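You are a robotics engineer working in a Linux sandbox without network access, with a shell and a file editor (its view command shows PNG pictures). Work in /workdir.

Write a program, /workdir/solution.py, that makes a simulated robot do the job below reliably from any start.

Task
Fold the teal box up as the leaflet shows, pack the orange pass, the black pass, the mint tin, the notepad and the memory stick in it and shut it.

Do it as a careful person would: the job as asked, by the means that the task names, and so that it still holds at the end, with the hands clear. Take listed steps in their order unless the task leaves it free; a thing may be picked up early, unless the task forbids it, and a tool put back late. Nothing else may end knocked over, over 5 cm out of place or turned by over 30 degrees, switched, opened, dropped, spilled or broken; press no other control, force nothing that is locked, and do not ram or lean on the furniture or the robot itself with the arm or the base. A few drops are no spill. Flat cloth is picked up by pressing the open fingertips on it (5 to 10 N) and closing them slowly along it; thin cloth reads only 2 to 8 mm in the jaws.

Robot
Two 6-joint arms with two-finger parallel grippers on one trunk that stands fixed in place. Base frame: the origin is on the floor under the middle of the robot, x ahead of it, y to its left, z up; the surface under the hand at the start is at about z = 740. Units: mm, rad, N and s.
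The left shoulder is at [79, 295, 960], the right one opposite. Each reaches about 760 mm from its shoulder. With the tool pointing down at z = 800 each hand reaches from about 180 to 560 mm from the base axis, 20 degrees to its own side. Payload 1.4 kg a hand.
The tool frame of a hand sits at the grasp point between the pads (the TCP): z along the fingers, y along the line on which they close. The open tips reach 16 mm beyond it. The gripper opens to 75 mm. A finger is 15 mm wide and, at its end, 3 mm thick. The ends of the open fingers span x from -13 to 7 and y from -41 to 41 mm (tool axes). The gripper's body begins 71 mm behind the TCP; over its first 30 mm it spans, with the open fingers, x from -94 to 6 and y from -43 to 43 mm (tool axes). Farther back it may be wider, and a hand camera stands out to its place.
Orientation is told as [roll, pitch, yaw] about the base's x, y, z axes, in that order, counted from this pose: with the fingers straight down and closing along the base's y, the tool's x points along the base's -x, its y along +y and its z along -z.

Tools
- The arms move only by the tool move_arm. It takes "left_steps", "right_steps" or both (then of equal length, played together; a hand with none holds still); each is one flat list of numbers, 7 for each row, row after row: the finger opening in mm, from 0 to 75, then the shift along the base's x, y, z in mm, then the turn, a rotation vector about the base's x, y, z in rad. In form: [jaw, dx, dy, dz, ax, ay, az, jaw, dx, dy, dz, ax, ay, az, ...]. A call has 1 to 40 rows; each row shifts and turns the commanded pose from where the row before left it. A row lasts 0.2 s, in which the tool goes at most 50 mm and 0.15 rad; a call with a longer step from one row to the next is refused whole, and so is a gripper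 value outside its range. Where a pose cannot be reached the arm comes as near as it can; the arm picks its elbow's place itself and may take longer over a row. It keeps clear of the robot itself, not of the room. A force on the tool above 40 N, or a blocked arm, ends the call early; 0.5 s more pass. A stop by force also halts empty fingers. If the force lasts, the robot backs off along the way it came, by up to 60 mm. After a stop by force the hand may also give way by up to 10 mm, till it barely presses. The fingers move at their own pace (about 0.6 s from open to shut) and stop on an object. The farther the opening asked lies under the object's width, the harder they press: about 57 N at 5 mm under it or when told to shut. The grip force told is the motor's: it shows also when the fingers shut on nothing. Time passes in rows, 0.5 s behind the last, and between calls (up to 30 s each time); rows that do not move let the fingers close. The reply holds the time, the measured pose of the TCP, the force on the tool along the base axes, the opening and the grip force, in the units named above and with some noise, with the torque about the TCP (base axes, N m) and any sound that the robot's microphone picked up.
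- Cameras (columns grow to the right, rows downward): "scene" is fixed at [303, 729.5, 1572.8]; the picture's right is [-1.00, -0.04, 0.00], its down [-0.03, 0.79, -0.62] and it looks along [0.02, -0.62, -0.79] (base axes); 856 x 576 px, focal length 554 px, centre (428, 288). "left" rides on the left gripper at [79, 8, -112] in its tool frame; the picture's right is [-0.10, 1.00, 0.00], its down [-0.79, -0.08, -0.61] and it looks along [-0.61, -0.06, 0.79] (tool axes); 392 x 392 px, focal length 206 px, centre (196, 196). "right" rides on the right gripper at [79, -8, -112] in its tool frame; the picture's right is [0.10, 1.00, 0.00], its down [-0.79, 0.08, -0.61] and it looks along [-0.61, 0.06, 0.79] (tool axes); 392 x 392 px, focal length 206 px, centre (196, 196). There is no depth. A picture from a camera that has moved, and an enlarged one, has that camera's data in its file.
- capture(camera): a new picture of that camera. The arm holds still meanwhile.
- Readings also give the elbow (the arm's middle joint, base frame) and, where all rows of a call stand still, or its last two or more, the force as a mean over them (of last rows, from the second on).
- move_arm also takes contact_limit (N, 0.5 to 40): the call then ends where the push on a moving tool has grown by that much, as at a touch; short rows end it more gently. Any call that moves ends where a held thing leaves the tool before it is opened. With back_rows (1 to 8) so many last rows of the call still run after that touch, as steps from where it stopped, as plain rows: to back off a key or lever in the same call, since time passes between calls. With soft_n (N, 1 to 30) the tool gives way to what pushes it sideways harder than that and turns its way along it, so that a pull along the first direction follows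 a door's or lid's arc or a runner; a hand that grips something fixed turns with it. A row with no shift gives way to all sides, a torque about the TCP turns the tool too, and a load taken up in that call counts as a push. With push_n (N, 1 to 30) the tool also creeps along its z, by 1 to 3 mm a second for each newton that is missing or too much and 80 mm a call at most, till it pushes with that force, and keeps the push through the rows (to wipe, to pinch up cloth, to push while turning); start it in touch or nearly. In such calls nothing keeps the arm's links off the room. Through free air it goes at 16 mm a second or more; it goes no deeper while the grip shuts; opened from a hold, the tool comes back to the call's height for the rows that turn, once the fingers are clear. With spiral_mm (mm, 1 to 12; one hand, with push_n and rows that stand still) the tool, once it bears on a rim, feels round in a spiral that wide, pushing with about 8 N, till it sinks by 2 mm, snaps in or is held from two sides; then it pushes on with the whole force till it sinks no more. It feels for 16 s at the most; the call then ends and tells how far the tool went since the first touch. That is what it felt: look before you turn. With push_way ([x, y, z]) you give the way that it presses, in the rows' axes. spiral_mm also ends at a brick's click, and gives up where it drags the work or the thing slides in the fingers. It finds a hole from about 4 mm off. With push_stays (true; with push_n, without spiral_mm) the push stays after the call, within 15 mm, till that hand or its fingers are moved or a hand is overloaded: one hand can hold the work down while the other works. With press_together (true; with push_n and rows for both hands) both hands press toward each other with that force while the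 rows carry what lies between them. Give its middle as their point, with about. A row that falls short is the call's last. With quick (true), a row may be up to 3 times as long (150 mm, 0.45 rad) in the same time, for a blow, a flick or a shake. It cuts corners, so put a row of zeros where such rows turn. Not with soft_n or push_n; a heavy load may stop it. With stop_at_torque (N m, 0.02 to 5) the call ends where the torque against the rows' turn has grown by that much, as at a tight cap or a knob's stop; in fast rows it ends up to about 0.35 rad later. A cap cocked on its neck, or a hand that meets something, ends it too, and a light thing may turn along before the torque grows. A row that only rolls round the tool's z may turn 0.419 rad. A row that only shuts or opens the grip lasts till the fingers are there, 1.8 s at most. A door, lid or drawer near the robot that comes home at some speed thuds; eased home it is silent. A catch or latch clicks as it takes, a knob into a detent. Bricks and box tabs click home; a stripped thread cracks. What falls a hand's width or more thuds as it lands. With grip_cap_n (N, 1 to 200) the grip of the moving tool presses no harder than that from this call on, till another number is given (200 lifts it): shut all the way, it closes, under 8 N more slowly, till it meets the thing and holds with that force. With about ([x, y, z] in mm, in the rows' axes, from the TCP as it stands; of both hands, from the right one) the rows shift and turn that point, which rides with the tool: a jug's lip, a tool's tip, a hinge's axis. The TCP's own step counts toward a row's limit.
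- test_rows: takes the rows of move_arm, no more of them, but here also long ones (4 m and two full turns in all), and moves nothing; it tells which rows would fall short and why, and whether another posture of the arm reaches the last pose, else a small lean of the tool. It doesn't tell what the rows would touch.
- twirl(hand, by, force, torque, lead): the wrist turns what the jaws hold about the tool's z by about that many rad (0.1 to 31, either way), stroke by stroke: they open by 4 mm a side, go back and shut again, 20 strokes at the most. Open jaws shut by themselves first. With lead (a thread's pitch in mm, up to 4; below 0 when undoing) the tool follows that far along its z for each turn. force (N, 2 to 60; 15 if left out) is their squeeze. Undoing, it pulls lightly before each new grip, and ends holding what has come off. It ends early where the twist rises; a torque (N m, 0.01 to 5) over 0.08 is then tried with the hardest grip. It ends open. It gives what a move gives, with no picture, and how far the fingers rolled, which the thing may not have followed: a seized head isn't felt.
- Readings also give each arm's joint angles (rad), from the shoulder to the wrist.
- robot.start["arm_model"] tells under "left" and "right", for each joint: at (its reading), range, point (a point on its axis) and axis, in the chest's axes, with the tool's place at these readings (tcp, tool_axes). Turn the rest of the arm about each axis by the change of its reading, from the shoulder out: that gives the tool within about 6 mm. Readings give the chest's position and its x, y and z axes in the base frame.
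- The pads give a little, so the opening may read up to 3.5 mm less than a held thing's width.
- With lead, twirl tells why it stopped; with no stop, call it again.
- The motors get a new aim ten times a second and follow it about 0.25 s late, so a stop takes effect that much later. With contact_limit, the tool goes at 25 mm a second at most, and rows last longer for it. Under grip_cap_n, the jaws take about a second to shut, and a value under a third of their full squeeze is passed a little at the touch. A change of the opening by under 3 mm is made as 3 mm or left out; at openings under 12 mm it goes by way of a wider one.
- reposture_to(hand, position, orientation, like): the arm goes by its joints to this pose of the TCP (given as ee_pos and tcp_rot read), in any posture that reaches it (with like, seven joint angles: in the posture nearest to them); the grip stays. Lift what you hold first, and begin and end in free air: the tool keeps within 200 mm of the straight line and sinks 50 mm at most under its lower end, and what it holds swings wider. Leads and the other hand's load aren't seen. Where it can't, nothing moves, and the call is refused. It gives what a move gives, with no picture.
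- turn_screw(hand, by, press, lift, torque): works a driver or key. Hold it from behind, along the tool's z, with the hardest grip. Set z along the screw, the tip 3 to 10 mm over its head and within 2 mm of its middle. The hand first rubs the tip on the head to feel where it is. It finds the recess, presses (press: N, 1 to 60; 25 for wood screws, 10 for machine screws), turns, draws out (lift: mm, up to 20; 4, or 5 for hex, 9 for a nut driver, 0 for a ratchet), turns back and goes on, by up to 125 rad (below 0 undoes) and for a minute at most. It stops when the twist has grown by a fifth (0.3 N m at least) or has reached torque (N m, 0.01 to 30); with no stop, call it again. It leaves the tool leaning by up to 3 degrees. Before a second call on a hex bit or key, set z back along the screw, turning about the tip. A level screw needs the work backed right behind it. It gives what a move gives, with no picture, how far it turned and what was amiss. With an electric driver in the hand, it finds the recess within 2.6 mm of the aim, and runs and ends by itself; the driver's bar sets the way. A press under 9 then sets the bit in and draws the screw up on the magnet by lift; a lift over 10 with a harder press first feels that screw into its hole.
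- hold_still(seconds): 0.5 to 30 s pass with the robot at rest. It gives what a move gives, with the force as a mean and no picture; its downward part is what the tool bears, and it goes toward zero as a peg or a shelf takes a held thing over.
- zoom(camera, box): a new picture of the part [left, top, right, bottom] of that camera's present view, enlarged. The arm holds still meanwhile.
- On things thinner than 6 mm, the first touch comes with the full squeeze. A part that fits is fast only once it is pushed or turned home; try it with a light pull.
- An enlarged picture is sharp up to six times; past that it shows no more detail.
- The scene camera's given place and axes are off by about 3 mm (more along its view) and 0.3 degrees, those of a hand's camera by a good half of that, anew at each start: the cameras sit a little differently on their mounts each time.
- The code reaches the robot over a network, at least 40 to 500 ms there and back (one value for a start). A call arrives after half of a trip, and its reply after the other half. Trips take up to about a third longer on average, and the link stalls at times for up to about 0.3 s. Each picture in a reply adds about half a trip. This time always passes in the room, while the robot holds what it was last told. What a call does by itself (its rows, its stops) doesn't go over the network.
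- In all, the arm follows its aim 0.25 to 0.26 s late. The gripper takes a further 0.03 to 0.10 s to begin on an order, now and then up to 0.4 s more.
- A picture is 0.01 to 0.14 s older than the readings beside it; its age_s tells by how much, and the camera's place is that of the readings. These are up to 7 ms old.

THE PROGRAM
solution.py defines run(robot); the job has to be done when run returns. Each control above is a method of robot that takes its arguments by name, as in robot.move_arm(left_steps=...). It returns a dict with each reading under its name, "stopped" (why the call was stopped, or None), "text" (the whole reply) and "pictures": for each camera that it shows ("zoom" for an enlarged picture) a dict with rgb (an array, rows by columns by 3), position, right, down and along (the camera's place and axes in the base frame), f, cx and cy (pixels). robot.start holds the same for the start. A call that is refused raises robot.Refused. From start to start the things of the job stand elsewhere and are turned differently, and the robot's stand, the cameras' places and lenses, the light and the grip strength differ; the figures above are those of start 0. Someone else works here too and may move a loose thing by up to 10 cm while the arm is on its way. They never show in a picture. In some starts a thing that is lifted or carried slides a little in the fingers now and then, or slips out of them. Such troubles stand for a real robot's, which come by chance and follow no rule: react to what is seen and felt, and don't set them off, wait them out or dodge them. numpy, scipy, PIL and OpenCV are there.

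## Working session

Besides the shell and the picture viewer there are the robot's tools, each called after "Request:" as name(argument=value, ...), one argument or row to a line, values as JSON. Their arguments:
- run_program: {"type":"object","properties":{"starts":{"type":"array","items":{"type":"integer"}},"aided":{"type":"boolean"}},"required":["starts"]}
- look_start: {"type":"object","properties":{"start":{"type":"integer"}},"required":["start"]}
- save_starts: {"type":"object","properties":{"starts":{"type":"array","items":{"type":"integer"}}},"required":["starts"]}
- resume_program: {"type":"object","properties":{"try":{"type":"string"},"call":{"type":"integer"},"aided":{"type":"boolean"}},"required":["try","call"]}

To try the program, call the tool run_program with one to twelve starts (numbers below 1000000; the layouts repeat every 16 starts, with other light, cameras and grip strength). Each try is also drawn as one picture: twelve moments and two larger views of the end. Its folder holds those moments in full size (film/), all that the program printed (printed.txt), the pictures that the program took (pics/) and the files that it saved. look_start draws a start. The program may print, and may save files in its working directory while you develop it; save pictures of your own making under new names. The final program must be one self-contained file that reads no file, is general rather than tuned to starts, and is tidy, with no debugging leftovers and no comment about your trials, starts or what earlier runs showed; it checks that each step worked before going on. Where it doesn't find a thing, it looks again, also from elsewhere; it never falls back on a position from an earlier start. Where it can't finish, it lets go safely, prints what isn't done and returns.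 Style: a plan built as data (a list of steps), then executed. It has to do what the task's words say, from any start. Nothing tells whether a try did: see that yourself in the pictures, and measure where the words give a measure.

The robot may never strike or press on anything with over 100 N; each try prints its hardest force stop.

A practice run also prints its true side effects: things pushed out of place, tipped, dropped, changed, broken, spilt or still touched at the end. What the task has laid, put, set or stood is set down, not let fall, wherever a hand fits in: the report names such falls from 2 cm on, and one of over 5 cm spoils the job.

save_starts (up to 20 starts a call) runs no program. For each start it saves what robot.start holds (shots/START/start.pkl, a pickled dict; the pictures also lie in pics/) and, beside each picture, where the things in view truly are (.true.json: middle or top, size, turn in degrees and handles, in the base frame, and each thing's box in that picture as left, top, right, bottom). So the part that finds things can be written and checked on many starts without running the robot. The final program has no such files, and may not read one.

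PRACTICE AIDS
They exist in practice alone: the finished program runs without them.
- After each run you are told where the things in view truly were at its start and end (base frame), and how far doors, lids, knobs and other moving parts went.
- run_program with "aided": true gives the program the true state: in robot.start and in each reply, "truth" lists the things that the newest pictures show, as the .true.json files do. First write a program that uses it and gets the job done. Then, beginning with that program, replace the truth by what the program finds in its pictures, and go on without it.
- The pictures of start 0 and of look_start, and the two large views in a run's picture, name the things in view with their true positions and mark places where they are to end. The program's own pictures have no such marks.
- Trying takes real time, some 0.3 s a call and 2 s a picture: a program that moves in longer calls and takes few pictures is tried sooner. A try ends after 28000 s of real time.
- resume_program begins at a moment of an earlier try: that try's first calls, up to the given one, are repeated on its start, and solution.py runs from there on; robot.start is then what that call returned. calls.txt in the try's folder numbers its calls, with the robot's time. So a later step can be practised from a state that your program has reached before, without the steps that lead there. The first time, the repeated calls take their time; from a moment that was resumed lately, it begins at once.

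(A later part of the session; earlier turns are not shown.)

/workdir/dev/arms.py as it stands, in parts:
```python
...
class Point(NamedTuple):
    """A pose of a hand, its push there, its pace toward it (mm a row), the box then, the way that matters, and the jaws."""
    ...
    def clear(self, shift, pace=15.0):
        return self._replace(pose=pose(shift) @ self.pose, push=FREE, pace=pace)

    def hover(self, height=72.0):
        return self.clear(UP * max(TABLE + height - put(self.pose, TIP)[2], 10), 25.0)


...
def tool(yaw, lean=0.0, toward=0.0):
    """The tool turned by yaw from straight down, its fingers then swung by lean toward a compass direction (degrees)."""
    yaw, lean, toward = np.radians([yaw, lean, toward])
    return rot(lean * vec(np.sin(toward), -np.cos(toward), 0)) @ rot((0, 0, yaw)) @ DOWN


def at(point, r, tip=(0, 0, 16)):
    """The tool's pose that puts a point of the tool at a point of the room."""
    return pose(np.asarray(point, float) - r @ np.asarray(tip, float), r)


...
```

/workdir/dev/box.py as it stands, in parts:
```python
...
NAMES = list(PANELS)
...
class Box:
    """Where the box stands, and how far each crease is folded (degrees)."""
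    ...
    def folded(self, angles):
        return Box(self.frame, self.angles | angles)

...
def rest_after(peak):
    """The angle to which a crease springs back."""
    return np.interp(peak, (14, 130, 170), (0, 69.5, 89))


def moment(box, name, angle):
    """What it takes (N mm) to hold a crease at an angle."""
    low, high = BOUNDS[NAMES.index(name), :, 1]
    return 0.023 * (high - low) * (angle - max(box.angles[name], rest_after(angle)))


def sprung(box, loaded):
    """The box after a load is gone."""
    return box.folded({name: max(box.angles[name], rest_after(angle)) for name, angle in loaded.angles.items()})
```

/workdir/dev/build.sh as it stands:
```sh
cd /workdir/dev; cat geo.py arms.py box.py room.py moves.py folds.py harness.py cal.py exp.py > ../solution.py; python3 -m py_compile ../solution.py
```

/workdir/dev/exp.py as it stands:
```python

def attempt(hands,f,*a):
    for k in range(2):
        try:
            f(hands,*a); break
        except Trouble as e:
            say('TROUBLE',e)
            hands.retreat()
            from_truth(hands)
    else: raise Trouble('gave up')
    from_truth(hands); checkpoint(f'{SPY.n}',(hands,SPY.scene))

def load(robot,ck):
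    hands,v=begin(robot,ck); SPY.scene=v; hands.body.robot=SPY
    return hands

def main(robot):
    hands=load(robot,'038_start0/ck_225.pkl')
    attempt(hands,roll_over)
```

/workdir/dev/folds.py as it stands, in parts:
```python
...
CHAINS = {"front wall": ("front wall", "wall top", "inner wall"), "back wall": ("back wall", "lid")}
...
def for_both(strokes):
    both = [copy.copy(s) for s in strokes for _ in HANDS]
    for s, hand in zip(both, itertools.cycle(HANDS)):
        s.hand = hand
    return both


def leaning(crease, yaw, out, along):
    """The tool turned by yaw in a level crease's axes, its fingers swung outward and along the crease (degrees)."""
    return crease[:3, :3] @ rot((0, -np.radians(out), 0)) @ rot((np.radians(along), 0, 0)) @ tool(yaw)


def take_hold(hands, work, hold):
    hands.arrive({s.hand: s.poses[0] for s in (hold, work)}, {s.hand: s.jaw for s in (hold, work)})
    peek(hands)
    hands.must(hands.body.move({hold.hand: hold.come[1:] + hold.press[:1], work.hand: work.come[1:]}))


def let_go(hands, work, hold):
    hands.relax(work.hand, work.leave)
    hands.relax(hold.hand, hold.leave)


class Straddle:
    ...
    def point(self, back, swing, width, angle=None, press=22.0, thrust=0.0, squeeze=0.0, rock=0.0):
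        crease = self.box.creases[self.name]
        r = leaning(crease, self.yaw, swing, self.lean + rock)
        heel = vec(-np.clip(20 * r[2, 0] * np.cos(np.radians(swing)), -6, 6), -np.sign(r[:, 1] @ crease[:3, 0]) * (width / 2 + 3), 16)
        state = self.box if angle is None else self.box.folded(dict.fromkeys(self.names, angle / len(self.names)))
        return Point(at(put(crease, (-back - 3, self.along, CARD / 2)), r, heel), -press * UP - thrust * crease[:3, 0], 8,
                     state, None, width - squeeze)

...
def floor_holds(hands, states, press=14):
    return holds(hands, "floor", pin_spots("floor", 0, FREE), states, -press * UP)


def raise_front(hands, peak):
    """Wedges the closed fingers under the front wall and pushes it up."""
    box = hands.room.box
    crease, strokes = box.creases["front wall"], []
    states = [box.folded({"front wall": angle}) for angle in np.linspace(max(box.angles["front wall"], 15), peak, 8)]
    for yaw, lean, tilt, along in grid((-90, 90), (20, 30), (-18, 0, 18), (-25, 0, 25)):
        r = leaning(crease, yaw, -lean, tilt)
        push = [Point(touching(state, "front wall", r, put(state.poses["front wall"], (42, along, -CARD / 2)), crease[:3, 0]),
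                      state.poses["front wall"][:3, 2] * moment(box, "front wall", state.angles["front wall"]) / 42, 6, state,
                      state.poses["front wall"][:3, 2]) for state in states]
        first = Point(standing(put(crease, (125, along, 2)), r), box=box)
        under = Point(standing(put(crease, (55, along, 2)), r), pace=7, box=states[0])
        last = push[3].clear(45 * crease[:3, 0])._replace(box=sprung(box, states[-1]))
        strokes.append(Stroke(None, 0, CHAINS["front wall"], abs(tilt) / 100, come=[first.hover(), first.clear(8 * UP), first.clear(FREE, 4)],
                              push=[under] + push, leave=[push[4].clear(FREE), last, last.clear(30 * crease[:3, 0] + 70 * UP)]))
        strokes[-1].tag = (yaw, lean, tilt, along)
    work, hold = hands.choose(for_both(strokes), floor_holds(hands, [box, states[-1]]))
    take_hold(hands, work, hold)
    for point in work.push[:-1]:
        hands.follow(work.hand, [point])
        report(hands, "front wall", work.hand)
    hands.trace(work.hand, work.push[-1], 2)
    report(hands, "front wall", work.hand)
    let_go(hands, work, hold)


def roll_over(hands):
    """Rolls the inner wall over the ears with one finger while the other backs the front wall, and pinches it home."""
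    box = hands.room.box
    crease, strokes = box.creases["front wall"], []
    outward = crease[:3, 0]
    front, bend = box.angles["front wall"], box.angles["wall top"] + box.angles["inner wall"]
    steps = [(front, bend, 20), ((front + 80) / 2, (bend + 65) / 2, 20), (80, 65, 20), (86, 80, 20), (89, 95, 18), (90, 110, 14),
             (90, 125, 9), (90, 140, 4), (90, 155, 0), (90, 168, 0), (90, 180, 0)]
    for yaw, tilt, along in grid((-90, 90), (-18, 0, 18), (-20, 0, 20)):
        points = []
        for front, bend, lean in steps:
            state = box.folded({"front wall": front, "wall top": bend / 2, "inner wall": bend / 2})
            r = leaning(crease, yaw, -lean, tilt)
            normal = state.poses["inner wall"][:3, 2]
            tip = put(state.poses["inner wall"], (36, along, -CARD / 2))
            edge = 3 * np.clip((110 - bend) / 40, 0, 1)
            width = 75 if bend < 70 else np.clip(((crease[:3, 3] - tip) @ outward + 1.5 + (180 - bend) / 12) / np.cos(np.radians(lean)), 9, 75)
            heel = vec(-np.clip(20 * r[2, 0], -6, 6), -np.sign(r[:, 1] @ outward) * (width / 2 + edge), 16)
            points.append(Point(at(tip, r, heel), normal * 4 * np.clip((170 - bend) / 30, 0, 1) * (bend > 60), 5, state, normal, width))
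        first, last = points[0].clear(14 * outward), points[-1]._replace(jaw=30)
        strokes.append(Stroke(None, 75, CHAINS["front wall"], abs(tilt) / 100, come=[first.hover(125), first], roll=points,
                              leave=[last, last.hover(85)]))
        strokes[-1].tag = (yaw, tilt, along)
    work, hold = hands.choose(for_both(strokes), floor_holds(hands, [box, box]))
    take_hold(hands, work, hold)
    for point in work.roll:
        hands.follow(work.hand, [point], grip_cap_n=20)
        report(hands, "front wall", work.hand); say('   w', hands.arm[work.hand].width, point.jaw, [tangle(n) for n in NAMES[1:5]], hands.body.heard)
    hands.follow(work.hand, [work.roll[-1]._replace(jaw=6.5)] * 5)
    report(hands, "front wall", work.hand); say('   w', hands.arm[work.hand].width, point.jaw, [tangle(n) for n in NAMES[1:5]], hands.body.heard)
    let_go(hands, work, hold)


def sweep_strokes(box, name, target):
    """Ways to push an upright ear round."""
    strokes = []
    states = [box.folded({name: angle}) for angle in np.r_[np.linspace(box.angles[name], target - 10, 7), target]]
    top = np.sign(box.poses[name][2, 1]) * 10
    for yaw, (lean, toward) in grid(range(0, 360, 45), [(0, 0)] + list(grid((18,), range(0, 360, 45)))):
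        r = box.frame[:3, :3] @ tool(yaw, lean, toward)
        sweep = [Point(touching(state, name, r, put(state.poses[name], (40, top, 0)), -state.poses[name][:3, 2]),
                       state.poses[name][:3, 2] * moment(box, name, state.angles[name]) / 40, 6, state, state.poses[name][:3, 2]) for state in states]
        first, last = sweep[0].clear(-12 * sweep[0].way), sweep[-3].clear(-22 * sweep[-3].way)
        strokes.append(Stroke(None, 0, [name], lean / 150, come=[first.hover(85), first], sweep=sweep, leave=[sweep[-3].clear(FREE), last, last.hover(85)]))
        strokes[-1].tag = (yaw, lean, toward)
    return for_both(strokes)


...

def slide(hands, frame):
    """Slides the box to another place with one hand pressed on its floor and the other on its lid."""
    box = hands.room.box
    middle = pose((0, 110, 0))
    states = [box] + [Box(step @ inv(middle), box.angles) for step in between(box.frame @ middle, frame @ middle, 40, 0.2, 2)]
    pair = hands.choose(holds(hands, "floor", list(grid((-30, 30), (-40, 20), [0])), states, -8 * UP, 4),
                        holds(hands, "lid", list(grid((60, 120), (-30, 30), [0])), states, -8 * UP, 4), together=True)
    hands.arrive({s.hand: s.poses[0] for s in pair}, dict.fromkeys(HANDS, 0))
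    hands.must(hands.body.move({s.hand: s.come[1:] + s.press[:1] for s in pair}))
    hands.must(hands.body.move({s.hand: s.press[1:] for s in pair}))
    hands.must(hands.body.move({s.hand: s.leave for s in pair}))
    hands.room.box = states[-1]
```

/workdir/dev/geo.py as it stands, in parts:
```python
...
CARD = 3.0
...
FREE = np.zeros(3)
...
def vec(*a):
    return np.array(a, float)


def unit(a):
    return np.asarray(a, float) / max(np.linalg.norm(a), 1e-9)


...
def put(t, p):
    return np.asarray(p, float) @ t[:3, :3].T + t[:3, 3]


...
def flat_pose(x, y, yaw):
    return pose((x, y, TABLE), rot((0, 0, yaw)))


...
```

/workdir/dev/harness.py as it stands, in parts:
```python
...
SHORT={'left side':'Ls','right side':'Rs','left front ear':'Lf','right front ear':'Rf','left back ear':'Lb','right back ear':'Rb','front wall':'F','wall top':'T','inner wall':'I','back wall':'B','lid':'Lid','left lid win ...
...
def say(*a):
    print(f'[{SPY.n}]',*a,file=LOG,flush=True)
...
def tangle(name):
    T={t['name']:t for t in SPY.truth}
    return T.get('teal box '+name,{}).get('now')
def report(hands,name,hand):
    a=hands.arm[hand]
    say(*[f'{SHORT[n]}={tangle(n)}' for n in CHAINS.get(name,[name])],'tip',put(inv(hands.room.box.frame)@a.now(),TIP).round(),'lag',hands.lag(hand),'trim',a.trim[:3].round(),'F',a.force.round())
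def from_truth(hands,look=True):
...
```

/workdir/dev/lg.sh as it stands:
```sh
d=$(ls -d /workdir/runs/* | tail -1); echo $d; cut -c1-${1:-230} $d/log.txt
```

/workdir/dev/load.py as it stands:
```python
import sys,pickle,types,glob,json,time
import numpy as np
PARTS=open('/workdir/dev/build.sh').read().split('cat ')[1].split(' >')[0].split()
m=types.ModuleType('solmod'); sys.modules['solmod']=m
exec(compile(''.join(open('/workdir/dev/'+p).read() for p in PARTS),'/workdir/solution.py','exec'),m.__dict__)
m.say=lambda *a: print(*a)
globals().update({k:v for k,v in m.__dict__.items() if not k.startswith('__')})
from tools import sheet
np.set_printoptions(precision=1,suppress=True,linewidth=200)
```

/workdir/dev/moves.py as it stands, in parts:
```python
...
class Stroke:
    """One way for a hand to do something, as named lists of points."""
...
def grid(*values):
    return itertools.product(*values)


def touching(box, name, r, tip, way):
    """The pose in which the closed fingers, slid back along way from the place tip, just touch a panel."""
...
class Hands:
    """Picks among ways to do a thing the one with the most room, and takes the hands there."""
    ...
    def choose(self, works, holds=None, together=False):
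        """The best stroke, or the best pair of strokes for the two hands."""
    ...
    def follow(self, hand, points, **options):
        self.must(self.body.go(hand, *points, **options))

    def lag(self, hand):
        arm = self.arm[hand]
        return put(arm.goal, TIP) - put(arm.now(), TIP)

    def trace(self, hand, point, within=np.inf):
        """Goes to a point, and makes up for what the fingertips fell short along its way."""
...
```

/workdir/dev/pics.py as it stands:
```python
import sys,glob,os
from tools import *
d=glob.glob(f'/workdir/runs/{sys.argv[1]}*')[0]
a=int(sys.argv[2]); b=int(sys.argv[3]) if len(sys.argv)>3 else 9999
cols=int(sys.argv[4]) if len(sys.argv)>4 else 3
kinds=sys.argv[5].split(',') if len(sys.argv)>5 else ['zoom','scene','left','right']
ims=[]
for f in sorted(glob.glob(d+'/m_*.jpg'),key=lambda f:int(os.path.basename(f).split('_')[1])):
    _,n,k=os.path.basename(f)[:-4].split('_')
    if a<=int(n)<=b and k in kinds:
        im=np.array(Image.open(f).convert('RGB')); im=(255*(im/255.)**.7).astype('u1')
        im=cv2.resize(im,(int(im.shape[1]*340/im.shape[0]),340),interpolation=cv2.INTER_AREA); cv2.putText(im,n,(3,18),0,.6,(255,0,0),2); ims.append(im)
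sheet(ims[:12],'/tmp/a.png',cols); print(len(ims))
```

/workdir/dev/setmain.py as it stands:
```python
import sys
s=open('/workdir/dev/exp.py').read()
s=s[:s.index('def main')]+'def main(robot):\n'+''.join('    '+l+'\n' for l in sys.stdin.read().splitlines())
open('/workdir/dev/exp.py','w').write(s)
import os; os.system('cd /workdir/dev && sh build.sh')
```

View /tmp/a.png

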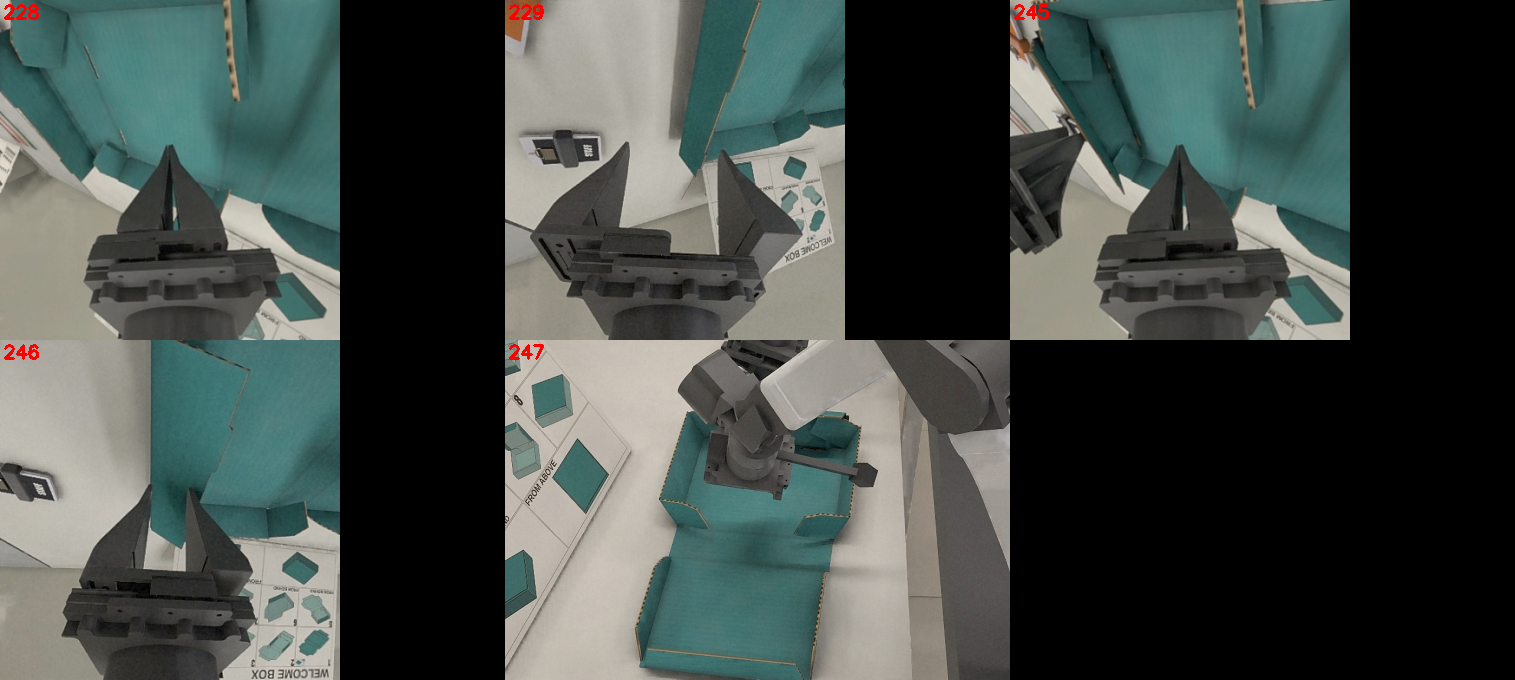

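```bash
cd /workdir
cut -c1-170 runs/032_start0/log.txt | tail -32; grep -h "side turns\|ear turns" -r runs/032_start0/*.txt | cut -c1-300 | head
```

```text
[78] anchor left [0. 0. 0.] 
[79] anchor right [0. 0. 0.] 
[80] TRUTH box [370.0, -136.0, 742.0] y-2 t0 Rs62 Rf-1 Rb-1 F0 B0 Lid-0 Lw0 Rw0 Fl0
[80] choose 0.94 right 0 0.98 left [-60  50 -90  18 -70] 1.00
[87] Rs=108.7 tip [ 98. -28.  42.] lag [-1.3 -1.8  0.9] trim [-2.  0.  0.] F [6. 2. 1.]
[88] Rs=62.3 tip [141. -30.  34.] lag [0.4 0.3 0. ] trim [0. 0. 0.] F [-10.  -1.   1.]
[88] box [370.0, -136.0, 741.0] y-2
[91] Rs=108.2 tip [ 98. -30.  39.] lag [-2.2 -0.1  3.2] trim [0. 0. 0.] F [ 6. -0. -1.]
[92] Rs=108.2 tip [ 98. -30.  39.] lag [-2.   0.1  3.3] trim [0. 0. 0.] F [ 5. -0.  2.]
[93] Rs=62.3 tip [142. -30.  33.] lag [0.1 0.3 0.9] trim [0. 0. 0.] F [-5. -1.  0.]
[93] box [370.0, -136.0, 741.0] y-2
[98] Rs=126.9 tip [ 87. -30.  34.] lag [-1.3  0.1  4.4] trim [-2.  0. -1.] F [ 6. -0.  2.]
[99] Rs=66.3 tip [142. -31.  35.] lag [-0.3  0.6 -0.9] trim [0. 0. 0.] F [-4. -1.  0.]
[99] box [370.0, -136.0, 741.0] y-3
[106] Rs=137.1 tip [ 81. -29.  30.] lag [-4.5 -0.8  1.2] trim [-3.  0. -3.] F [ 6. -0.  6.]
[107] Rs=76.2 tip [142. -32.  34.] lag [-0.3  1.7  0.1] trim [0. 0. 0.] F [-6. -0. -0.]
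[107] box [370.0, -136.0, 741.0] y-3
[117] Rs=146.7 tip [ 80. -28.  22.] lag [-10.4  -1.9   0.1] trim [-12.   0. -25.] F [ 4. -2. 18.]
[118] Rs=84.3 tip [141. -32.  34.] lag [0.9 1.7 0.4] trim [0. 0. 0.] F [-4. -1. -0.]
[118] box [370.0, -136.0, 741.0] y-3
[132] Rs=161.7 tip [ 65. -29.  13.] lag [ 0.2 -0.6 -3.4] trim [ -8.   0. -36.] F [-1. -4. 30.]
[133] Rs=94.1 tip [141. -29.  34.] lag [ 1.1 -1.2  0.1] trim [0. 0. 0.] F [-4. -1.  1.]
[133] box [370.0, -136.0, 741.0] y-3
[134] Rs=94.1 tip [141. -29.  34.] lag [ 1.  -1.2 -0. ] trim [0. 0. 0.] F [-3.  0.  0.]
```

```bash
cd /workdir/dev && python - <<'E'
import pickle
L=pickle.load(open('/workdir/runs/032_start0/calls.pkl','rb'))
for n,name,kw,r in L:
    if n>=96 and 'truth' in r:
        T={t['name']:t for t in r['truth']}
        print(n,name[:4],[T.get('teal box '+k,{}).get('now') for k in ('right side','right front ear','right back ear','front wall','back wall')],r.get('right_contact_force'))
print([t for t in L[-1][3]['truth'] if 'side' in t['name']][:2])
E
ls /workdir/runs/032_start0 /workdir/runs/039_start0; python pics.py 032 115 140 3
```

```text
96 move [100.7, -0.6, -0.7, 0.1, 0.1] [6.3, -0.7, 0.4]
97 move [102.4, -0.6, -0.7, 0.1, 0.1] [4.8, 0.0, 1.3]
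98 move [126.9, -0.6, -0.7, 0.1, 0.1] [5.6, -0.1, 1.8]
99 move [66.3, -0.6, -0.7, 0.1, 0.1] [-3.9, -0.7, 0.2]
100 move [76.4, -0.6, -0.7, 0.1, 0.1] [8.9, 1.4, -1.8]
101 move [92.2, -0.6, -0.7, 0.1, 0.1] [5.6, 0.4, 0.5]
102 move [106.6, -0.6, -0.7, 0.1, 0.1] [5.4, 0.5, 0.3]
103 move [121.5, -0.6, -0.7, 0.1, 0.1] [8.0, 0.0, 0.3]
104 move [135.6, -2.0, -2.0, 0.1, 0.1] [7.7, 1.2, 3.5]
105 move [136.3, -3.4, -3.4, 0.1, 0.1] [5.3, -0.6, 5.3]
106 move [137.1, -4.8, -4.8, 0.1, 0.1] [5.6, -0.3, 5.9]
107 move [76.2, -1.1, -1.1, 0.1, 0.1] [-6.3, -0.5, -0.2]
108 move [79.8, -1.1, -1.1, 0.1, 0.1] [4.3, 0.7, -0.8]
109 move [96.5, -1.1, -1.1, 0.1, 0.1] [4.9, 0.8, 1.6]
110 move [110.3, -1.1, -1.1, 0.1, 0.1] [5.9, -1.0, 1.2]
111 move [125.2, -1.1, -1.1, 0.1, 0.1] [9.9, 0.6, -1.3]
112 move [135.5, -2.0, -2.0, 0.1, 0.1] [4.7, -0.5, 2.6]
113 move [139.8, -10.3, -10.3, 0.1, 0.1] [6.0, -1.0, 9.2]
114 move [142.3, -15.9, -15.9, 0.1, 0.1] [4.8, -0.5, 13.3]
115 move [143.4, -19.0, -18.9, 0.1, 0.1] [3.3, -2.1, 13.8]
116 move [145.0, -22.9, -22.9, 0.1, 0.1] [3.3, -3.2, 14.2]
117 move [146.7, -27.6, -27.6, 0.1, 0.1] [4.1, -2.2, 17.9]
118 move [84.3, -10.0, -10.0, 0.1, 0.1] [-3.5, -0.6, -0.1]
119 move [84.3, -10.0, -10.0, 0.1, 0.1] [3.2, 0.4, 0.4]
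120 move [98.2, -10.0, -10.0, 0.1, 0.1] [4.4, 1.5, -0.1]
121 move [114.0, -10.0, -10.0, 0.1, 0.1] [3.5, -0.3, -0.2]
122 move [132.6, -10.0, -10.0, 0.1, 0.1] [4.0, 0.3, 0.3]
123 move [139.1, -11.8, -11.8, 0.1, 0.1] [4.6, 1.1, 2.6]
124 move [143.7, -21.3, -21.3, 0.1, 0.1] [5.1, -0.6, 7.2]
125 move [145.4, -25.0, -25.0, 0.1, 0.1] [5.5, 0.1, 9.5]
126 move [146.4, -27.8, -27.8, 0.1, 0.1] [2.0, -1.5, 11.3]
127 move [147.1, -28.3, -28.3, 0.1, 0.1] [0.2, -2.0, 11.9]
128 move [153.2, -49.4, -49.4, 0.1, 0.1] [-0.2, -1.9, 19.1]
129 move [160.9, -77.2, -77.2, 0.1, 0.1] [-1.1, -3.0, 22.0]
130 move [161.3, -78.9, -78.9, 0.1, 0.1] [-2.6, -4.3, 24.5]
131 move [161.6, -78.9, -78.9, 0.1, 0.1] [-3.2, -5.5, 27.8]
132 move [161.7, -78.9, -78.9, 0.1, 0.1] [-1.2, -4.4, 29.6]
133 move [94.1, -41.7, -41.7, 0.1, 0.1] [-4.5, -0.7, 0.7]
134 hold [94.1, -41.7, -41.7, 0.1, 0.1] [-3.3, 0.2, 0.0]
[{'name': 'teal box inside', 'top': [370.0, -134.0, 743.0], 'size': [186.0, 146.0], 'yaw': -3.0}, {'name': 'teal box right side', 'centre': [475.0, -141.0, 768.0], 'moves': 'turns', 'axis': [-0.04, -1.0, 0.0], 'pivot': [477.0, -141.0, 742.0], 'now': 94.1, 'shut_open': [90.0, 0.0]}]
/workdir/runs/032_start0:
calls.pkl
calls.txt
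film
film.png
log.txt
m_80_zoom.jpg
pics
printed.txt
solution.py

/workdir/runs/039_start0:
calls.pkl
calls.txt
ck_247.pkl
film
film.png
log.txt
m_228_left.jpg
m_229_right.jpg
m_245_left.jpg
m_246_right.jpg
m_247_zoom.jpg
pics
printed.txt
solution.py
views.pklTraceback (most recent call last):
  File "/workdir/dev/pics.py", line 13, in <module>
    sheet(ims[:12],'/tmp/a.png',cols); print(len(ims))
    ~~~~~^^^^^^^^^^^^^^^^^^^^^^^^^^^^
  File "/workdir/dev/tools.py", line 14, in sheet
    h=max(i.shape[0] for i in ims); w=max(i.shape[1] for i in ims)
ValueError: max() iterable argument is empty
```

View /workdir/start0/pics/000_scene.png

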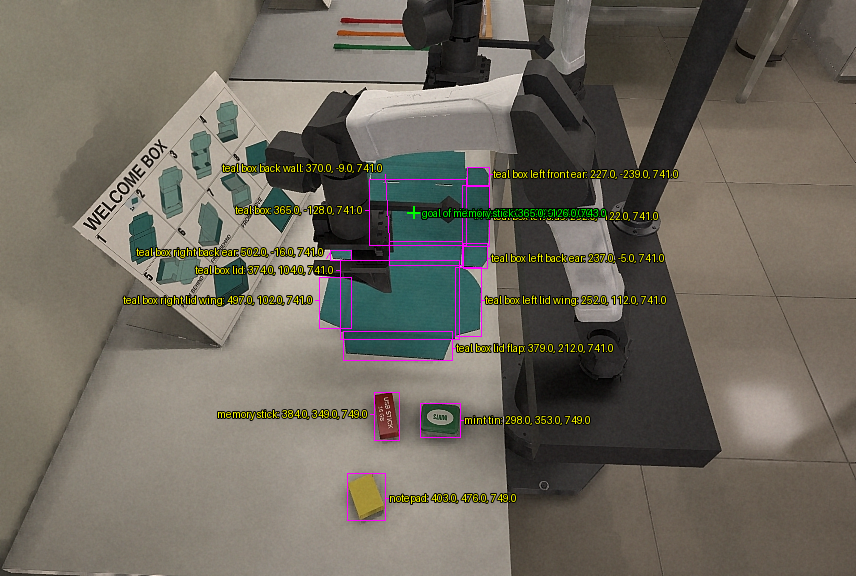

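```bash
cd /workdir/dev
python - <<'E'
s=open('folds.py').read()
a=s.index('def sweep_strokes'); b=s.index('def slide(')
s=s[:a]+'''def pushing(box, name, peak, r, spot, count=8):
    """The points at which the closed fingers push a panel round, at a spot of it."""
    points = []
    for angle in np.r_[np.linspace(box.angles[name], peak - 8, count), peak]:
        state = box.folded({name: angle})
        way = state.poses[name][:3, 2]
        force = moment(box, name, angle) / spot[0] + ("side" in name) * np.interp(angle, (135, 150), (0, 11))
        points.append(Point(touching(state, name, r, put(state.poses[name], (*spot, 0)), -way), force * way, 6, state, way))
    return points


def push_strokes(box, name, peak):
    """Ways to push an ear or a raised side round."""
    if "ear" in name:
        options = [(box.frame[:3, :3] @ tool(yaw, *lean), (40, np.sign(box.poses[name][2, 1]) * 4), lean[0] / 150, (yaw, *lean))
                   for yaw, lean in grid(range(0, 360, 45), [(0, 0)] + list(grid((18,), range(0, 360, 45))))]
    else:
        options = [(leaning(box.creases[name], yaw, -lean, tilt), (40, along), abs(tilt) / 150 + abs(lean - 10) / 150, (yaw, lean, tilt, along))
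                   for yaw, lean, tilt, along in grid((-90, -45, 0, 45, 90), (-10, 0, 10, 20), (-18, 0, 18), (-45, 0, 45))]
    strokes = []
    for r, spot, dislike, tag in options:
        push = pushing(box, name, peak, r, spot)
        after = sprung(box, push[-1].box)
        back = pushing(after.folded({name: after.angles[name] - 10}), name, peak, r, spot, 3)[2::-1]
        back = [point.clear(FREE, 10) for point in back]
        first, last = (point.clear(-14 * unit(point.way * (1, 1, 0))) for point in (push[0], back[-1]))
        strokes.append(Stroke(None, 0, [name], dislike, come=[first.hover(85), first], push=push, leave=back + [last, last.hover(85)]))
        strokes[-1].tag = tag
    return for_both(strokes)


def push(hands, name, peak):
    box = hands.room.box
    work, hold = hands.choose(push_strokes(box, name, peak), floor_holds(hands, [box, box.folded({name: peak})]))
    take_hold(hands, work, hold)
    hands.follow(work.hand, work.push[:-2])
    hands.trace(work.hand, work.push[-2])
    report(hands, name, work.hand)
    hands.trace(work.hand, work.push[-1], 1)
    report(hands, name, work.hand)
    let_go(hands, work, hold)
    hands.room.box = sprung(box, work.push[-1].box)


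'''+s[b:]
a=s.index("    steps = [(front, bend, 20)"); b=s.index("    work, hold = hands.choose(for_both(strokes), floor_holds(hands, [box, box]))")
s=s[:a]+'''    # the front wall's angle, the bend of its top, the spot on the inner wall, the tool's lean, the other finger's gap
    steps = [(front, bend, 26, 25, 70), ((front + 80) / 2, (bend + 85) / 2, 26, 25, 70), (80, 85, 26, 25, 70), (82, 105, 22, 25, 45),
             (88, 105, 22, 22, 4), (90, 120, 28, 15, 2), (90, 135, 32, 8, 2), (90, 150, 34, 2, 1), (90, 165, 35, 0, 0), (90, 180, 35, 0, 0)]
    for yaw, tilt, along in grid((-90, 90), (-18, 0, 18), (-20, 0, 20)):
        points = []
        for front, bend, spot, lean, slack in steps:
            state = box.folded({"front wall": front, "wall top": bend / 2, "inner wall": bend / 2})
            r = leaning(crease, yaw, -lean, tilt)
            normal = state.poses["inner wall"][:3, 2]
            tip = put(state.poses["inner wall"], (spot, along, -CARD / 2))
            edge = 3 * np.clip((110 - bend) / 40, 0, 1)
            width = np.clip(((crease[:3, 3] - tip) @ outward + CARD / 2 + slack) / np.cos(np.radians(lean)), 9, 75)
            heel = vec(-np.clip(20 * r[2, 0], -6, 6), -np.sign(r[:, 1] @ outward) * (width / 2 + edge), 16)
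            force = 5 * (bend > 80) * (normal if slack > 10 else normal * (0, 0, 1))
            points.append(Point(at(tip, r, heel), force, 5, state, normal, width))
        first, last = points[0].clear(14 * outward), points[-1].clear(FREE)._replace(jaw=60)
        strokes.append(Stroke(None, 75, CHAINS["front wall"], abs(tilt) / 100, come=[first.hover(125), first], roll=points,
                              leave=[last, last, last, last.hover(120)]))
        strokes[-1].tag = (yaw, tilt, along)
'''+s[b:]
s=s.replace('''    for point in work.push[:-1]:
        hands.follow(work.hand, [point])
        report(hands, "front wall", work.hand)
    hands.trace(work.hand, work.push[-1], 2)
''','''    hands.follow(work.hand, work.push[:-1])
    hands.trace(work.hand, work.push[-1], 2)
''')
s=s.replace('''        report(hands, "front wall", work.hand); say('   w', hands.arm[work.hand].width, point.jaw, [tangle(n) for n in NAMES[1:5]], hands.body.heard)
''','''        report(hands, "front wall", work.hand, 'w', hands.arm[work.hand].width, [tangle(n) for n in NAMES[1:5]], hands.body.heard)
''').replace('''    report(hands, "front wall", work.hand); say('   w', hands.arm[work.hand].width, point.jaw, [tangle(n) for n in NAMES[1:5]], hands.body.heard)
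''','''    report(hands, "front wall", work.hand, 'w', hands.arm[work.hand].width, [tangle(n) for n in NAMES[1:5]], hands.body.heard)
''')
open('folds.py','w').write(s)
s=open('harness.py').read()
s=s.replace("def report(hands,name,hand):","def report(hands,name,hand,*more):").replace("'lag',hands.lag(hand),'trim',a.trim[:3].round(),'F',a.force.round())","'lag',hands.lag(hand).round(),'trim',np.linalg.norm(a.trim[:3]).round(),'F',a.force.round(),*more)")
open('harness.py','w').write(s)
s=open('box.py').read()
s=s.replace("return np.interp(peak, (14, 130, 170), (0, 69.5, 89))","return np.interp(peak, (14, 130, 150, 170), (0, 69.5, 84, 92))")
open('box.py','w').write(s)
E
python setmain.py <<'E'
hands=load(robot,'035_start0/ck_132.pkl')
for n in ('right side','left side'): attempt(hands,push,n,153)
for n in ('left front ear','right front ear','left back ear','right back ear'): attempt(hands,push,n,138)
E
cat > plan_test.py <<'E'
from load import *
class Done(Exception): pass
def stop(*a): raise Done
m.take_hold=stop; m.Hands.alone=stop
def T(f,*a):
    t=time.time()
    try: f(h,*a)
    except Trouble: print('none',f.__name__)
    except Done: pass
    print('   %.1fs'%(time.time()-t))
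n,(h,v)=pickle.load(open('/workdir/runs/'+sys.argv[1],'rb'))
def S(**k): h.room.box=h.room.box.folded({n:k[s] for n,s in SHORT.items() if s in k})
exec(sys.stdin.read())
E
python plan_test.py 035_start0/ck_132.pkl <<'E'
T(push,'right side',153); S(Rs=88,Rf=-20,Rb=-20)
T(push,'left side',153); S(Ls=88,Lf=-20,Lb=-20)
for n in ('left front ear','right front ear','left back ear','right back ear'): T(push,n,138); S(**{SHORT[n]:70})
E
```

```text
choose 0.71 right [  0 -10  18 -45] 1.00 left [-77.  62.  90.   0.   0.] 1.00
   3.7s
choose 0.34 right [-90 -10 -18  45] 0.83 left [-26.  62.  45.  34. -70.] 1.00
   5.9s
choose 0.62 right [315  18 180] 0.82 left [-77.  62.  45.  18. -25.] 1.00
   4.1s
choose 0.87 right [270   0   0] 0.94 left [-77.  62.  45.  18. -25.] 1.00
   4.0s
choose 0.79 left [ 45  18 225] 0.94 right [-77. -62. -45.   0.   0.] 1.00
   4.8s
none push
   4.1s
```

```bash
cd /workdir/dev && python plan_test.py 035_start0/ck_132.pkl <<'E'
S(Rs=88,Ls=88,Lf=70,Rf=70,Lb=70,Rb=-20)
for p in ((365,-150,-6),(370,-110,-6),(380,-150,-15)):
    h.room.box=Box(flat_pose(p[0],p[1],np.radians(p[2])),h.room.box.angles); print(p); T(push,'right back ear',138)
E
python setmain.py <<'E'
hands=load(robot,'035_start0/ck_132.pkl')
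for n in ('right side','left side'): attempt(hands,push,n,153)
for n in ('left front ear','right front ear','left back ear'): attempt(hands,push,n,138)
attempt(hands,slide,flat_pose(368,-135,np.radians(-8)))
attempt(hands,push,'right back ear',138)
E
```

```text
(365, -150, -6)
choose 0.19 right [315  18  45] 1.00 left [-77. -21. -45.  18. -25.] 0.46
   4.1s
(370, -110, -6)
choose 0.03 left [ 45  18 315] 0.15 right [-26. -21. -90.   0.   0.] 1.00
   4.5s
(380, -150, -15)
choose 0.09 right [315  18  45] 0.72 left [-77. -21. -45.  18. -25.] 0.29
   3.8s
```

Request:
resume_program(
  try="runs/035_start0",
  call=132,
  aided=true,
)

```text
start 0: the program ran to its end; ended at 574 s after 93 calls; force stops 0; side effects: none; picture: runs/040_start0/film.png
truly, at the start (base frame, mm): teal box middle [365.0, -128.0, 741.0], turned -2.0 degrees; orange pass middle [271.0, -389.0, 748.0], turned -129.0 degrees; teal box inside top [365.0, -126.0, 743.0], turned -2.0 degrees; black pass middle [449.0, -418.0, 748.0], turned 164.0 degrees; mint tin middle [298.0, 353.0, 749.0], turned -4.0 degrees; notepad middle [403.0, 476.0, 749.0], turned -64.0 degrees; memory stick middle [384.0, 349.0, 749.0], turned 103.0 degrees; teal box lid flap middle [379.0, 212.0, 741.0], turned to 0.0 degrees (shut 90.0, open 0.0); teal box lid middle [374.0, 104.0, 741.0], turned to 0.0 degrees (shut 90.0, open 0.0); teal box right lid wing middle [497.0, 102.0, 741.0], turned to 0.0 degrees (shut 90.0, open 0.0); teal box left lid wing middle [252.0, 112.0, 741.0], turned to 0.0 degrees (shut 90.0, open 0.0); teal box left side middle [232.0, -122.0, 741.0], turned to 0.0 degrees (shut 90.0, open 0.0); teal box left back ear middle [237.0, -5.0, 741.0], turned to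 0.0 degrees (shut 90.0, open 0.0); teal box back wall middle [370.0, -9.0, 741.0], turned to -0.0 degrees (shut 90.0, open 0.0); teal box left front ear middle [227.0, -239.0, 741.0], turned to -0.0 degrees (shut 90.0, open 0.0); teal box right back ear middle [502.0, -16.0, 741.0], turned to 0.0 degrees (shut 90.0, open 0.0)
truly, at the end (base frame, mm): teal box middle [377.0, -130.0, 742.0], turned -6.0 degrees; orange pass middle [271.0, -389.0, 748.0], turned -129.0 degrees; teal box inside top [377.0, -128.0, 743.0], turned -6.0 degrees; black pass middle [449.0, -418.0, 748.0], turned 164.0 degrees; mint tin middle [298.0, 353.0, 749.0], turned -4.0 degrees; notepad middle [403.0, 476.0, 749.0], turned -64.0 degrees; memory stick middle [384.0, 349.0, 749.0], turned 103.0 degrees; teal box left front ear middle [283.0, -218.0, 773.0], turned to 71.1 degrees (shut 90.0, open 0.0); teal box left side middle [266.0, -117.0, 768.0], turned to 79.7 degrees (shut 90.0, open 0.0); teal box lid middle [403.0, 100.0, 741.0], turned to 0.0 degrees (shut 90.0, open 0.0); teal box right lid wing middle [506.0, 92.0, 762.0], turned to 84.8 degrees (shut 90.0, open 0.0); teal box front wall middle [364.0, -247.0, 742.0], turned to 0.0 degrees (shut 90.0, open 0.0); teal box back wall middle [390.0, -12.0, 742.0], turned to -0.0 degrees (shut 90.0, open 0.0); teal box right back ear middle [503.0, -26.0, 767.0], turned to -3.2 degrees (shut 90.0, open 0.0); teal box lid flap middle [412.0, 187.0, 764.0], turned to 86.7 degrees (shut 90.0, open 0.0); teal box right front ear middle [451.0, -236.0, 774.0], turned to 71.8 degrees (shut 90.0, open 0.0)
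truly, parts that move: teal box lid flap turns from 90 (shut) to 0 (open) degrees: 0 at the start, 0 to 86.8 on the way, 86.7 at the end; teal box lid turns from 90 (shut) to 0 (open) degrees: 0 at the start, 0 to 0 on the way, 0 at the end; teal box right lid wing turns from 90 (shut) to 0 (open) degrees: 0 at the start, 0 to 84.8 on the way, 84.8 at the end; teal box left lid wing turns from 90 (shut) to 0 (open) degrees: 0 at the start, 0 to 87 on the way, 87 at the end; teal box left side turns from 90 (shut) to 0 (open) degrees: 0 at the start, 0 to 159.4 on the way, 79.7 at the end; teal box left back ear turns from 90 (shut) to 0 (open) degrees: 0 at the start, -72.1 to 141.9 on the way, 72.5 at the end; teal box back wall turns from 90 (shut) to 0 (open) degrees: -0 at the start, -0 to -0 on the way, -0 at the end; teal box left front ear turns from 90 (shut) to 0 (open) degrees: -0 at the start, -72.1 to 137.7 on the way, 71.1 at the end
EXC
```

```bash
cd /workdir && sh dev/lg.sh 150 | grep -v CHECKP
```

```text
/workdir/runs/040_start0
[132] choose 0.71 right [  0 -10  18 -45] 1.00 left [-77.  62.  90.   0.   0.] 1.00
[132] route 0.22
[139] Rs=140.7 tip [ 86. -41.  30.] lag [-10.  -3.   1.] trim 4.0 F [9. 0. 9.]
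[144] Rs=137.4 tip [103. -38.  14.] lag [-31.  -4.  11.] trim 22.0 F [11. -1. 14.]
[149] TRUTH box [387.0, -111.0, 742.0] y-6 t0 Ls68 Rs81 Lf0 Rf-3 Lb0 Rb-3 F0 B0 Lw87
[149] choose 0.34 right [-90 -10 -18  45] 0.77 left [-26.  62.  45.  34. -70.] 1.00
[156] Ls=140.6 tip [-78. -45.  31.] lag [ 2. -0. -2.] trim 2.0 F [-10.   2.   8.]
[159] Ls=159.4 tip [-71. -45.  20.] lag [-2.  0.  4.] trim 7.0 F [-8.  2. 12.]
[164] TRUTH box [387.0, -111.0, 742.0] y-6 t0 Ls87 Rs81 Lf-34 Lb-34 Rb-3 F0 B-0 Lid-0 Lw87
[164] choose 0.54 right [315  18 180] 0.74 left [-77.  62.  45.  18. -70.] 1.00
[171] Lf=132.5 tip [-75. -67.  37.] lag [ 2. -2. -1.] trim 2.0 F [ 0. -2.  0.]
[172] Lf=137.7 tip [-77. -64.  35.] lag [1. 0. 0.] trim 2.0 F [ 2.  0. -1.]
[177] TRUTH box [387.0, -111.0, 742.0] y-6 t0 Ls82 Lf71 Lb-34 F-0 T0 I0 B0 Lid-0 Lw87
[177] choose 0.92 right [270   0   0] 0.96 left [-77.  62. -45.   0.   0.] 0.95
[184] Rf=134.1 tip [ 82. -69.  40.] lag [-7.  1. -3.] trim 3.0 F [-2. -2.  0.]
[185] Rf=137.7 tip [ 83. -65.  40.] lag [-4.  1. -3.] trim 3.0 F [-7. -3.  1.]
[190] TRUTH box [387.0, -111.0, 742.0] y-6 t0 Ls82 Rs77 Lf71 Rf72 Lb-34 F-0 T0 I0 B0
[190] choose 0.2 left [315  18 270] 0.35 right [-77. -62. -45.   0.   0.] 1.00
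[197] Lb=134.6 tip [-85.  70.  39.] lag [ 7. -5.  0.] trim 1.0 F [-1.  4.  0.]
[198] Lb=141.9 tip [-88.  66.  38.] lag [ 6. -5.  0.] trim 1.0 F [ 5. -2. -2.]
[203] TRUTH box [387.0, -111.0, 742.0] y-6 t0 Ls80 Lf71 Lb72 F0 T0 I0 B-0 Lid-0 Lw87
[203] choose 1.0 right [-30 -40 -90   0   0] 1.00 left [ 60 -30 -90   0   0] 1.00
[211] TRUTH box [377.0, -130.0, 742.0] y-6 t0 Ls80 Lf71 Rb-3 F0 T0 B-0 Lid0 Rw85 Fl87
[211] TROUBLE no room for the hands
[214] anchor left [0.  0.3 0.2] 
[215] anchor right [-0.3 -0.1  0.4] 
[218] TRUTH box [377.0, -130.0, 742.0] y-6 t0 Ls80 Lf71 Rf72 Rb-3 F0 B-0 Lid0 Rw85 Fl87
[218] TROUBLE no room for the hands
[221] anchor left [0.5 0.4 0.3] 
[222] anchor right [-0.2  0.1 -0.2] 
[225] TRUTH box [377.0, -130.0, 742.0] y-6 t0 Ls80 Lf71 Rf72 Rb-3 F0 B-0 Lid0 Rw85 Fl87
    attempt(hands,push,'right back ear',138)
    ~~~~~~~^^^^^^^^^^^^^^^^^^^^^^^^^^^^^^^^^
  File "solution.py", line 1238, in attempt
    else: raise Trouble('gave up')
          ^^^^^^^^^^^^^^^^^^^^^^^^
solmod.Trouble: gave up
```

```bash
cd /workdir/dev && ls ../runs/040_start0/*.pkl; python plan_test.py 040_start0/ck_211.pkl <<'E'
for p in ((355,-150,-6),(350,-110,-6),(350,-110,10),(360,-60,10),(380,-180,-6)):
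    h.room.box=Box(flat_pose(p[0],p[1],np.radians(p[2])),h.room.box.angles); print(p,end=' '); T(push,'right back ear',130)
E
```

```text
../runs/040_start0/calls.pkl
../runs/040_start0/ck_149.pkl
../runs/040_start0/ck_164.pkl
../runs/040_start0/ck_177.pkl
../runs/040_start0/ck_190.pkl
../runs/040_start0/ck_203.pkl
../runs/040_start0/ck_211.pkl
../runs/040_start0/views.pkl
(355, -150, -6) choose 0.44 right [315  18  45] 1.00 left [-77. -21. -45.  18. -25.] 0.81
   3.6s
(350, -110, -6) choose 0.68 left [ 45  18 315] 0.87 right [ 26. -62.   0.  18.  25.] 1.00
   4.1s
(350, -110, 10) choose 0.88 left [ 45  18 270] 1.00 right [-26. -21. -90.   0.   0.] 1.00
   4.0s
(360, -60, 10) choose 0.88 left [  0  18 270] 1.00 right [-26. -21. -90.   0.   0.] 1.00
   3.8s
(380, -180, -6) choose -0.17 right [315  18  45] 0.03 left [-77.  21. -45.  18. -25.] 0.89
   2.9s
```

```bash
cd /workdir/dev && python setmain.py <<'E'
hands=load(robot,'040_start0/ck_211.pkl')
attempt(hands,slide,flat_pose(345,-105,np.radians(5)))
attempt(hands,push,'right back ear',130)
attempt(hands,fold,'wall top',110,35)
attempt(hands,raise_front,100)
attempt(hands,roll_over)
E
```

```text
(no output)
```

Request:
resume_program(
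  try="runs/040_start0",
  call=211,
  aided=true,
)

```text
start 0: the program ran to its end; ended at 736 s after 81 calls; force stops 0; side effects: none; picture: runs/041_start0/film.png
truly, at the start (base frame, mm): teal box middle [365.0, -128.0, 741.0], turned -2.0 degrees; orange pass middle [271.0, -389.0, 748.0], turned -129.0 degrees; teal box inside top [365.0, -126.0, 743.0], turned -2.0 degrees; black pass middle [449.0, -418.0, 748.0], turned 164.0 degrees; mint tin middle [298.0, 353.0, 749.0], turned -4.0 degrees; notepad middle [403.0, 476.0, 749.0], turned -64.0 degrees; memory stick middle [384.0, 349.0, 749.0], turned 103.0 degrees; teal box lid flap middle [379.0, 212.0, 741.0], turned to 0.0 degrees (shut 90.0, open 0.0); teal box lid middle [374.0, 104.0, 741.0], turned to 0.0 degrees (shut 90.0, open 0.0); teal box right lid wing middle [497.0, 102.0, 741.0], turned to 0.0 degrees (shut 90.0, open 0.0); teal box left lid wing middle [252.0, 112.0, 741.0], turned to 0.0 degrees (shut 90.0, open 0.0); teal box left side middle [232.0, -122.0, 741.0], turned to 0.0 degrees (shut 90.0, open 0.0); teal box left back ear middle [237.0, -5.0, 741.0], turned to 0.0 degrees (shut 90.0, open 0.0); teal box back wall middle [370.0, -9.0, 741.0], turned to -0.0 degrees (shut 90.0, open 0.0); teal box left front ear middle [227.0, -239.0, 741.0], turned to -0.0 degrees (shut 90.0, open 0.0); teal box right back ear middle [502.0, -16.0, 741.0], turned to 0.0 degrees (shut 90.0, open 0.0)
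truly, at the end (base frame, mm): teal box middle [348.0, -119.0, 742.0], turned 0.0 degrees; orange pass middle [271.0, -389.0, 748.0], turned -129.0 degrees; teal box inside top [348.0, -117.0, 743.0], turned 0.0 degrees; black pass middle [449.0, -418.0, 748.0], turned 164.0 degrees; mint tin middle [298.0, 353.0, 749.0], turned -4.0 degrees; notepad middle [403.0, 476.0, 749.0], turned -64.0 degrees; memory stick middle [384.0, 349.0, 749.0], turned 103.0 degrees; teal box inner wall middle [349.0, -232.0, 814.0], turned to 34.4 degrees (shut 90.0, open 0.0); teal box left back ear middle [266.0, -22.0, 771.0], turned to 72.1 degrees (shut 90.0, open 0.0); teal box wall top middle [349.0, -243.0, 787.0], turned to 29.6 degrees (shut 90.0, open 0.0); teal box back wall middle [348.0, 0.0, 741.0], turned to -0.0 degrees (shut 90.0, open 0.0); teal box front wall middle [349.0, -227.0, 763.0], turned to 52.2 degrees (shut 90.0, open 0.0); teal box left side middle [239.0, -119.0, 768.0], turned to 84.1 degrees (shut 90.0, open 0.0); teal box left front ear middle [268.0, -211.0, 771.0], turned to 82.8 degrees (shut 90.0, open 0.0); teal box right back ear middle [432.0, -18.0, 772.0], turned to 66.4 degrees (shut 90.0, open 0.0); teal box right front ear middle [430.0, -211.0, 772.0], turned to 80.6 degrees (shut 90.0, open 0.0)
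truly, parts that move: teal box lid flap turns from 90 (shut) to 0 (open) degrees: 0 at the start, 0 to 86.8 on the way, 86.6 at the end; teal box lid turns from 90 (shut) to 0 (open) degrees: 0 at the start, 0 to 0 on the way, 0 at the end; teal box right lid wing turns from 90 (shut) to 0 (open) degrees: 0 at the start, 0 to 84.8 on the way, 84.8 at the end; teal box left lid wing turns from 90 (shut) to 0 (open) degrees: 0 at the start, 0 to 87 on the way, 87 at the end; teal box left side turns from 90 (shut) to 0 (open) degrees: 0 at the start, 0 to 159.4 on the way, 84.1 at the end; teal box left back ear turns from 90 (shut) to 0 (open) degrees: 0 at the start, -72.1 to 141.9 on the way, 72.1 at the end; teal box back wall turns from 90 (shut) to 0 (open) degrees: -0 at the start, -0 to -0 on the way, -0 at the end; teal box left front ear turns from 90 (shut) to 0 (open) degrees: -0 at the start, -72.1 to 137.7 on the way, 82.8 at the end
```

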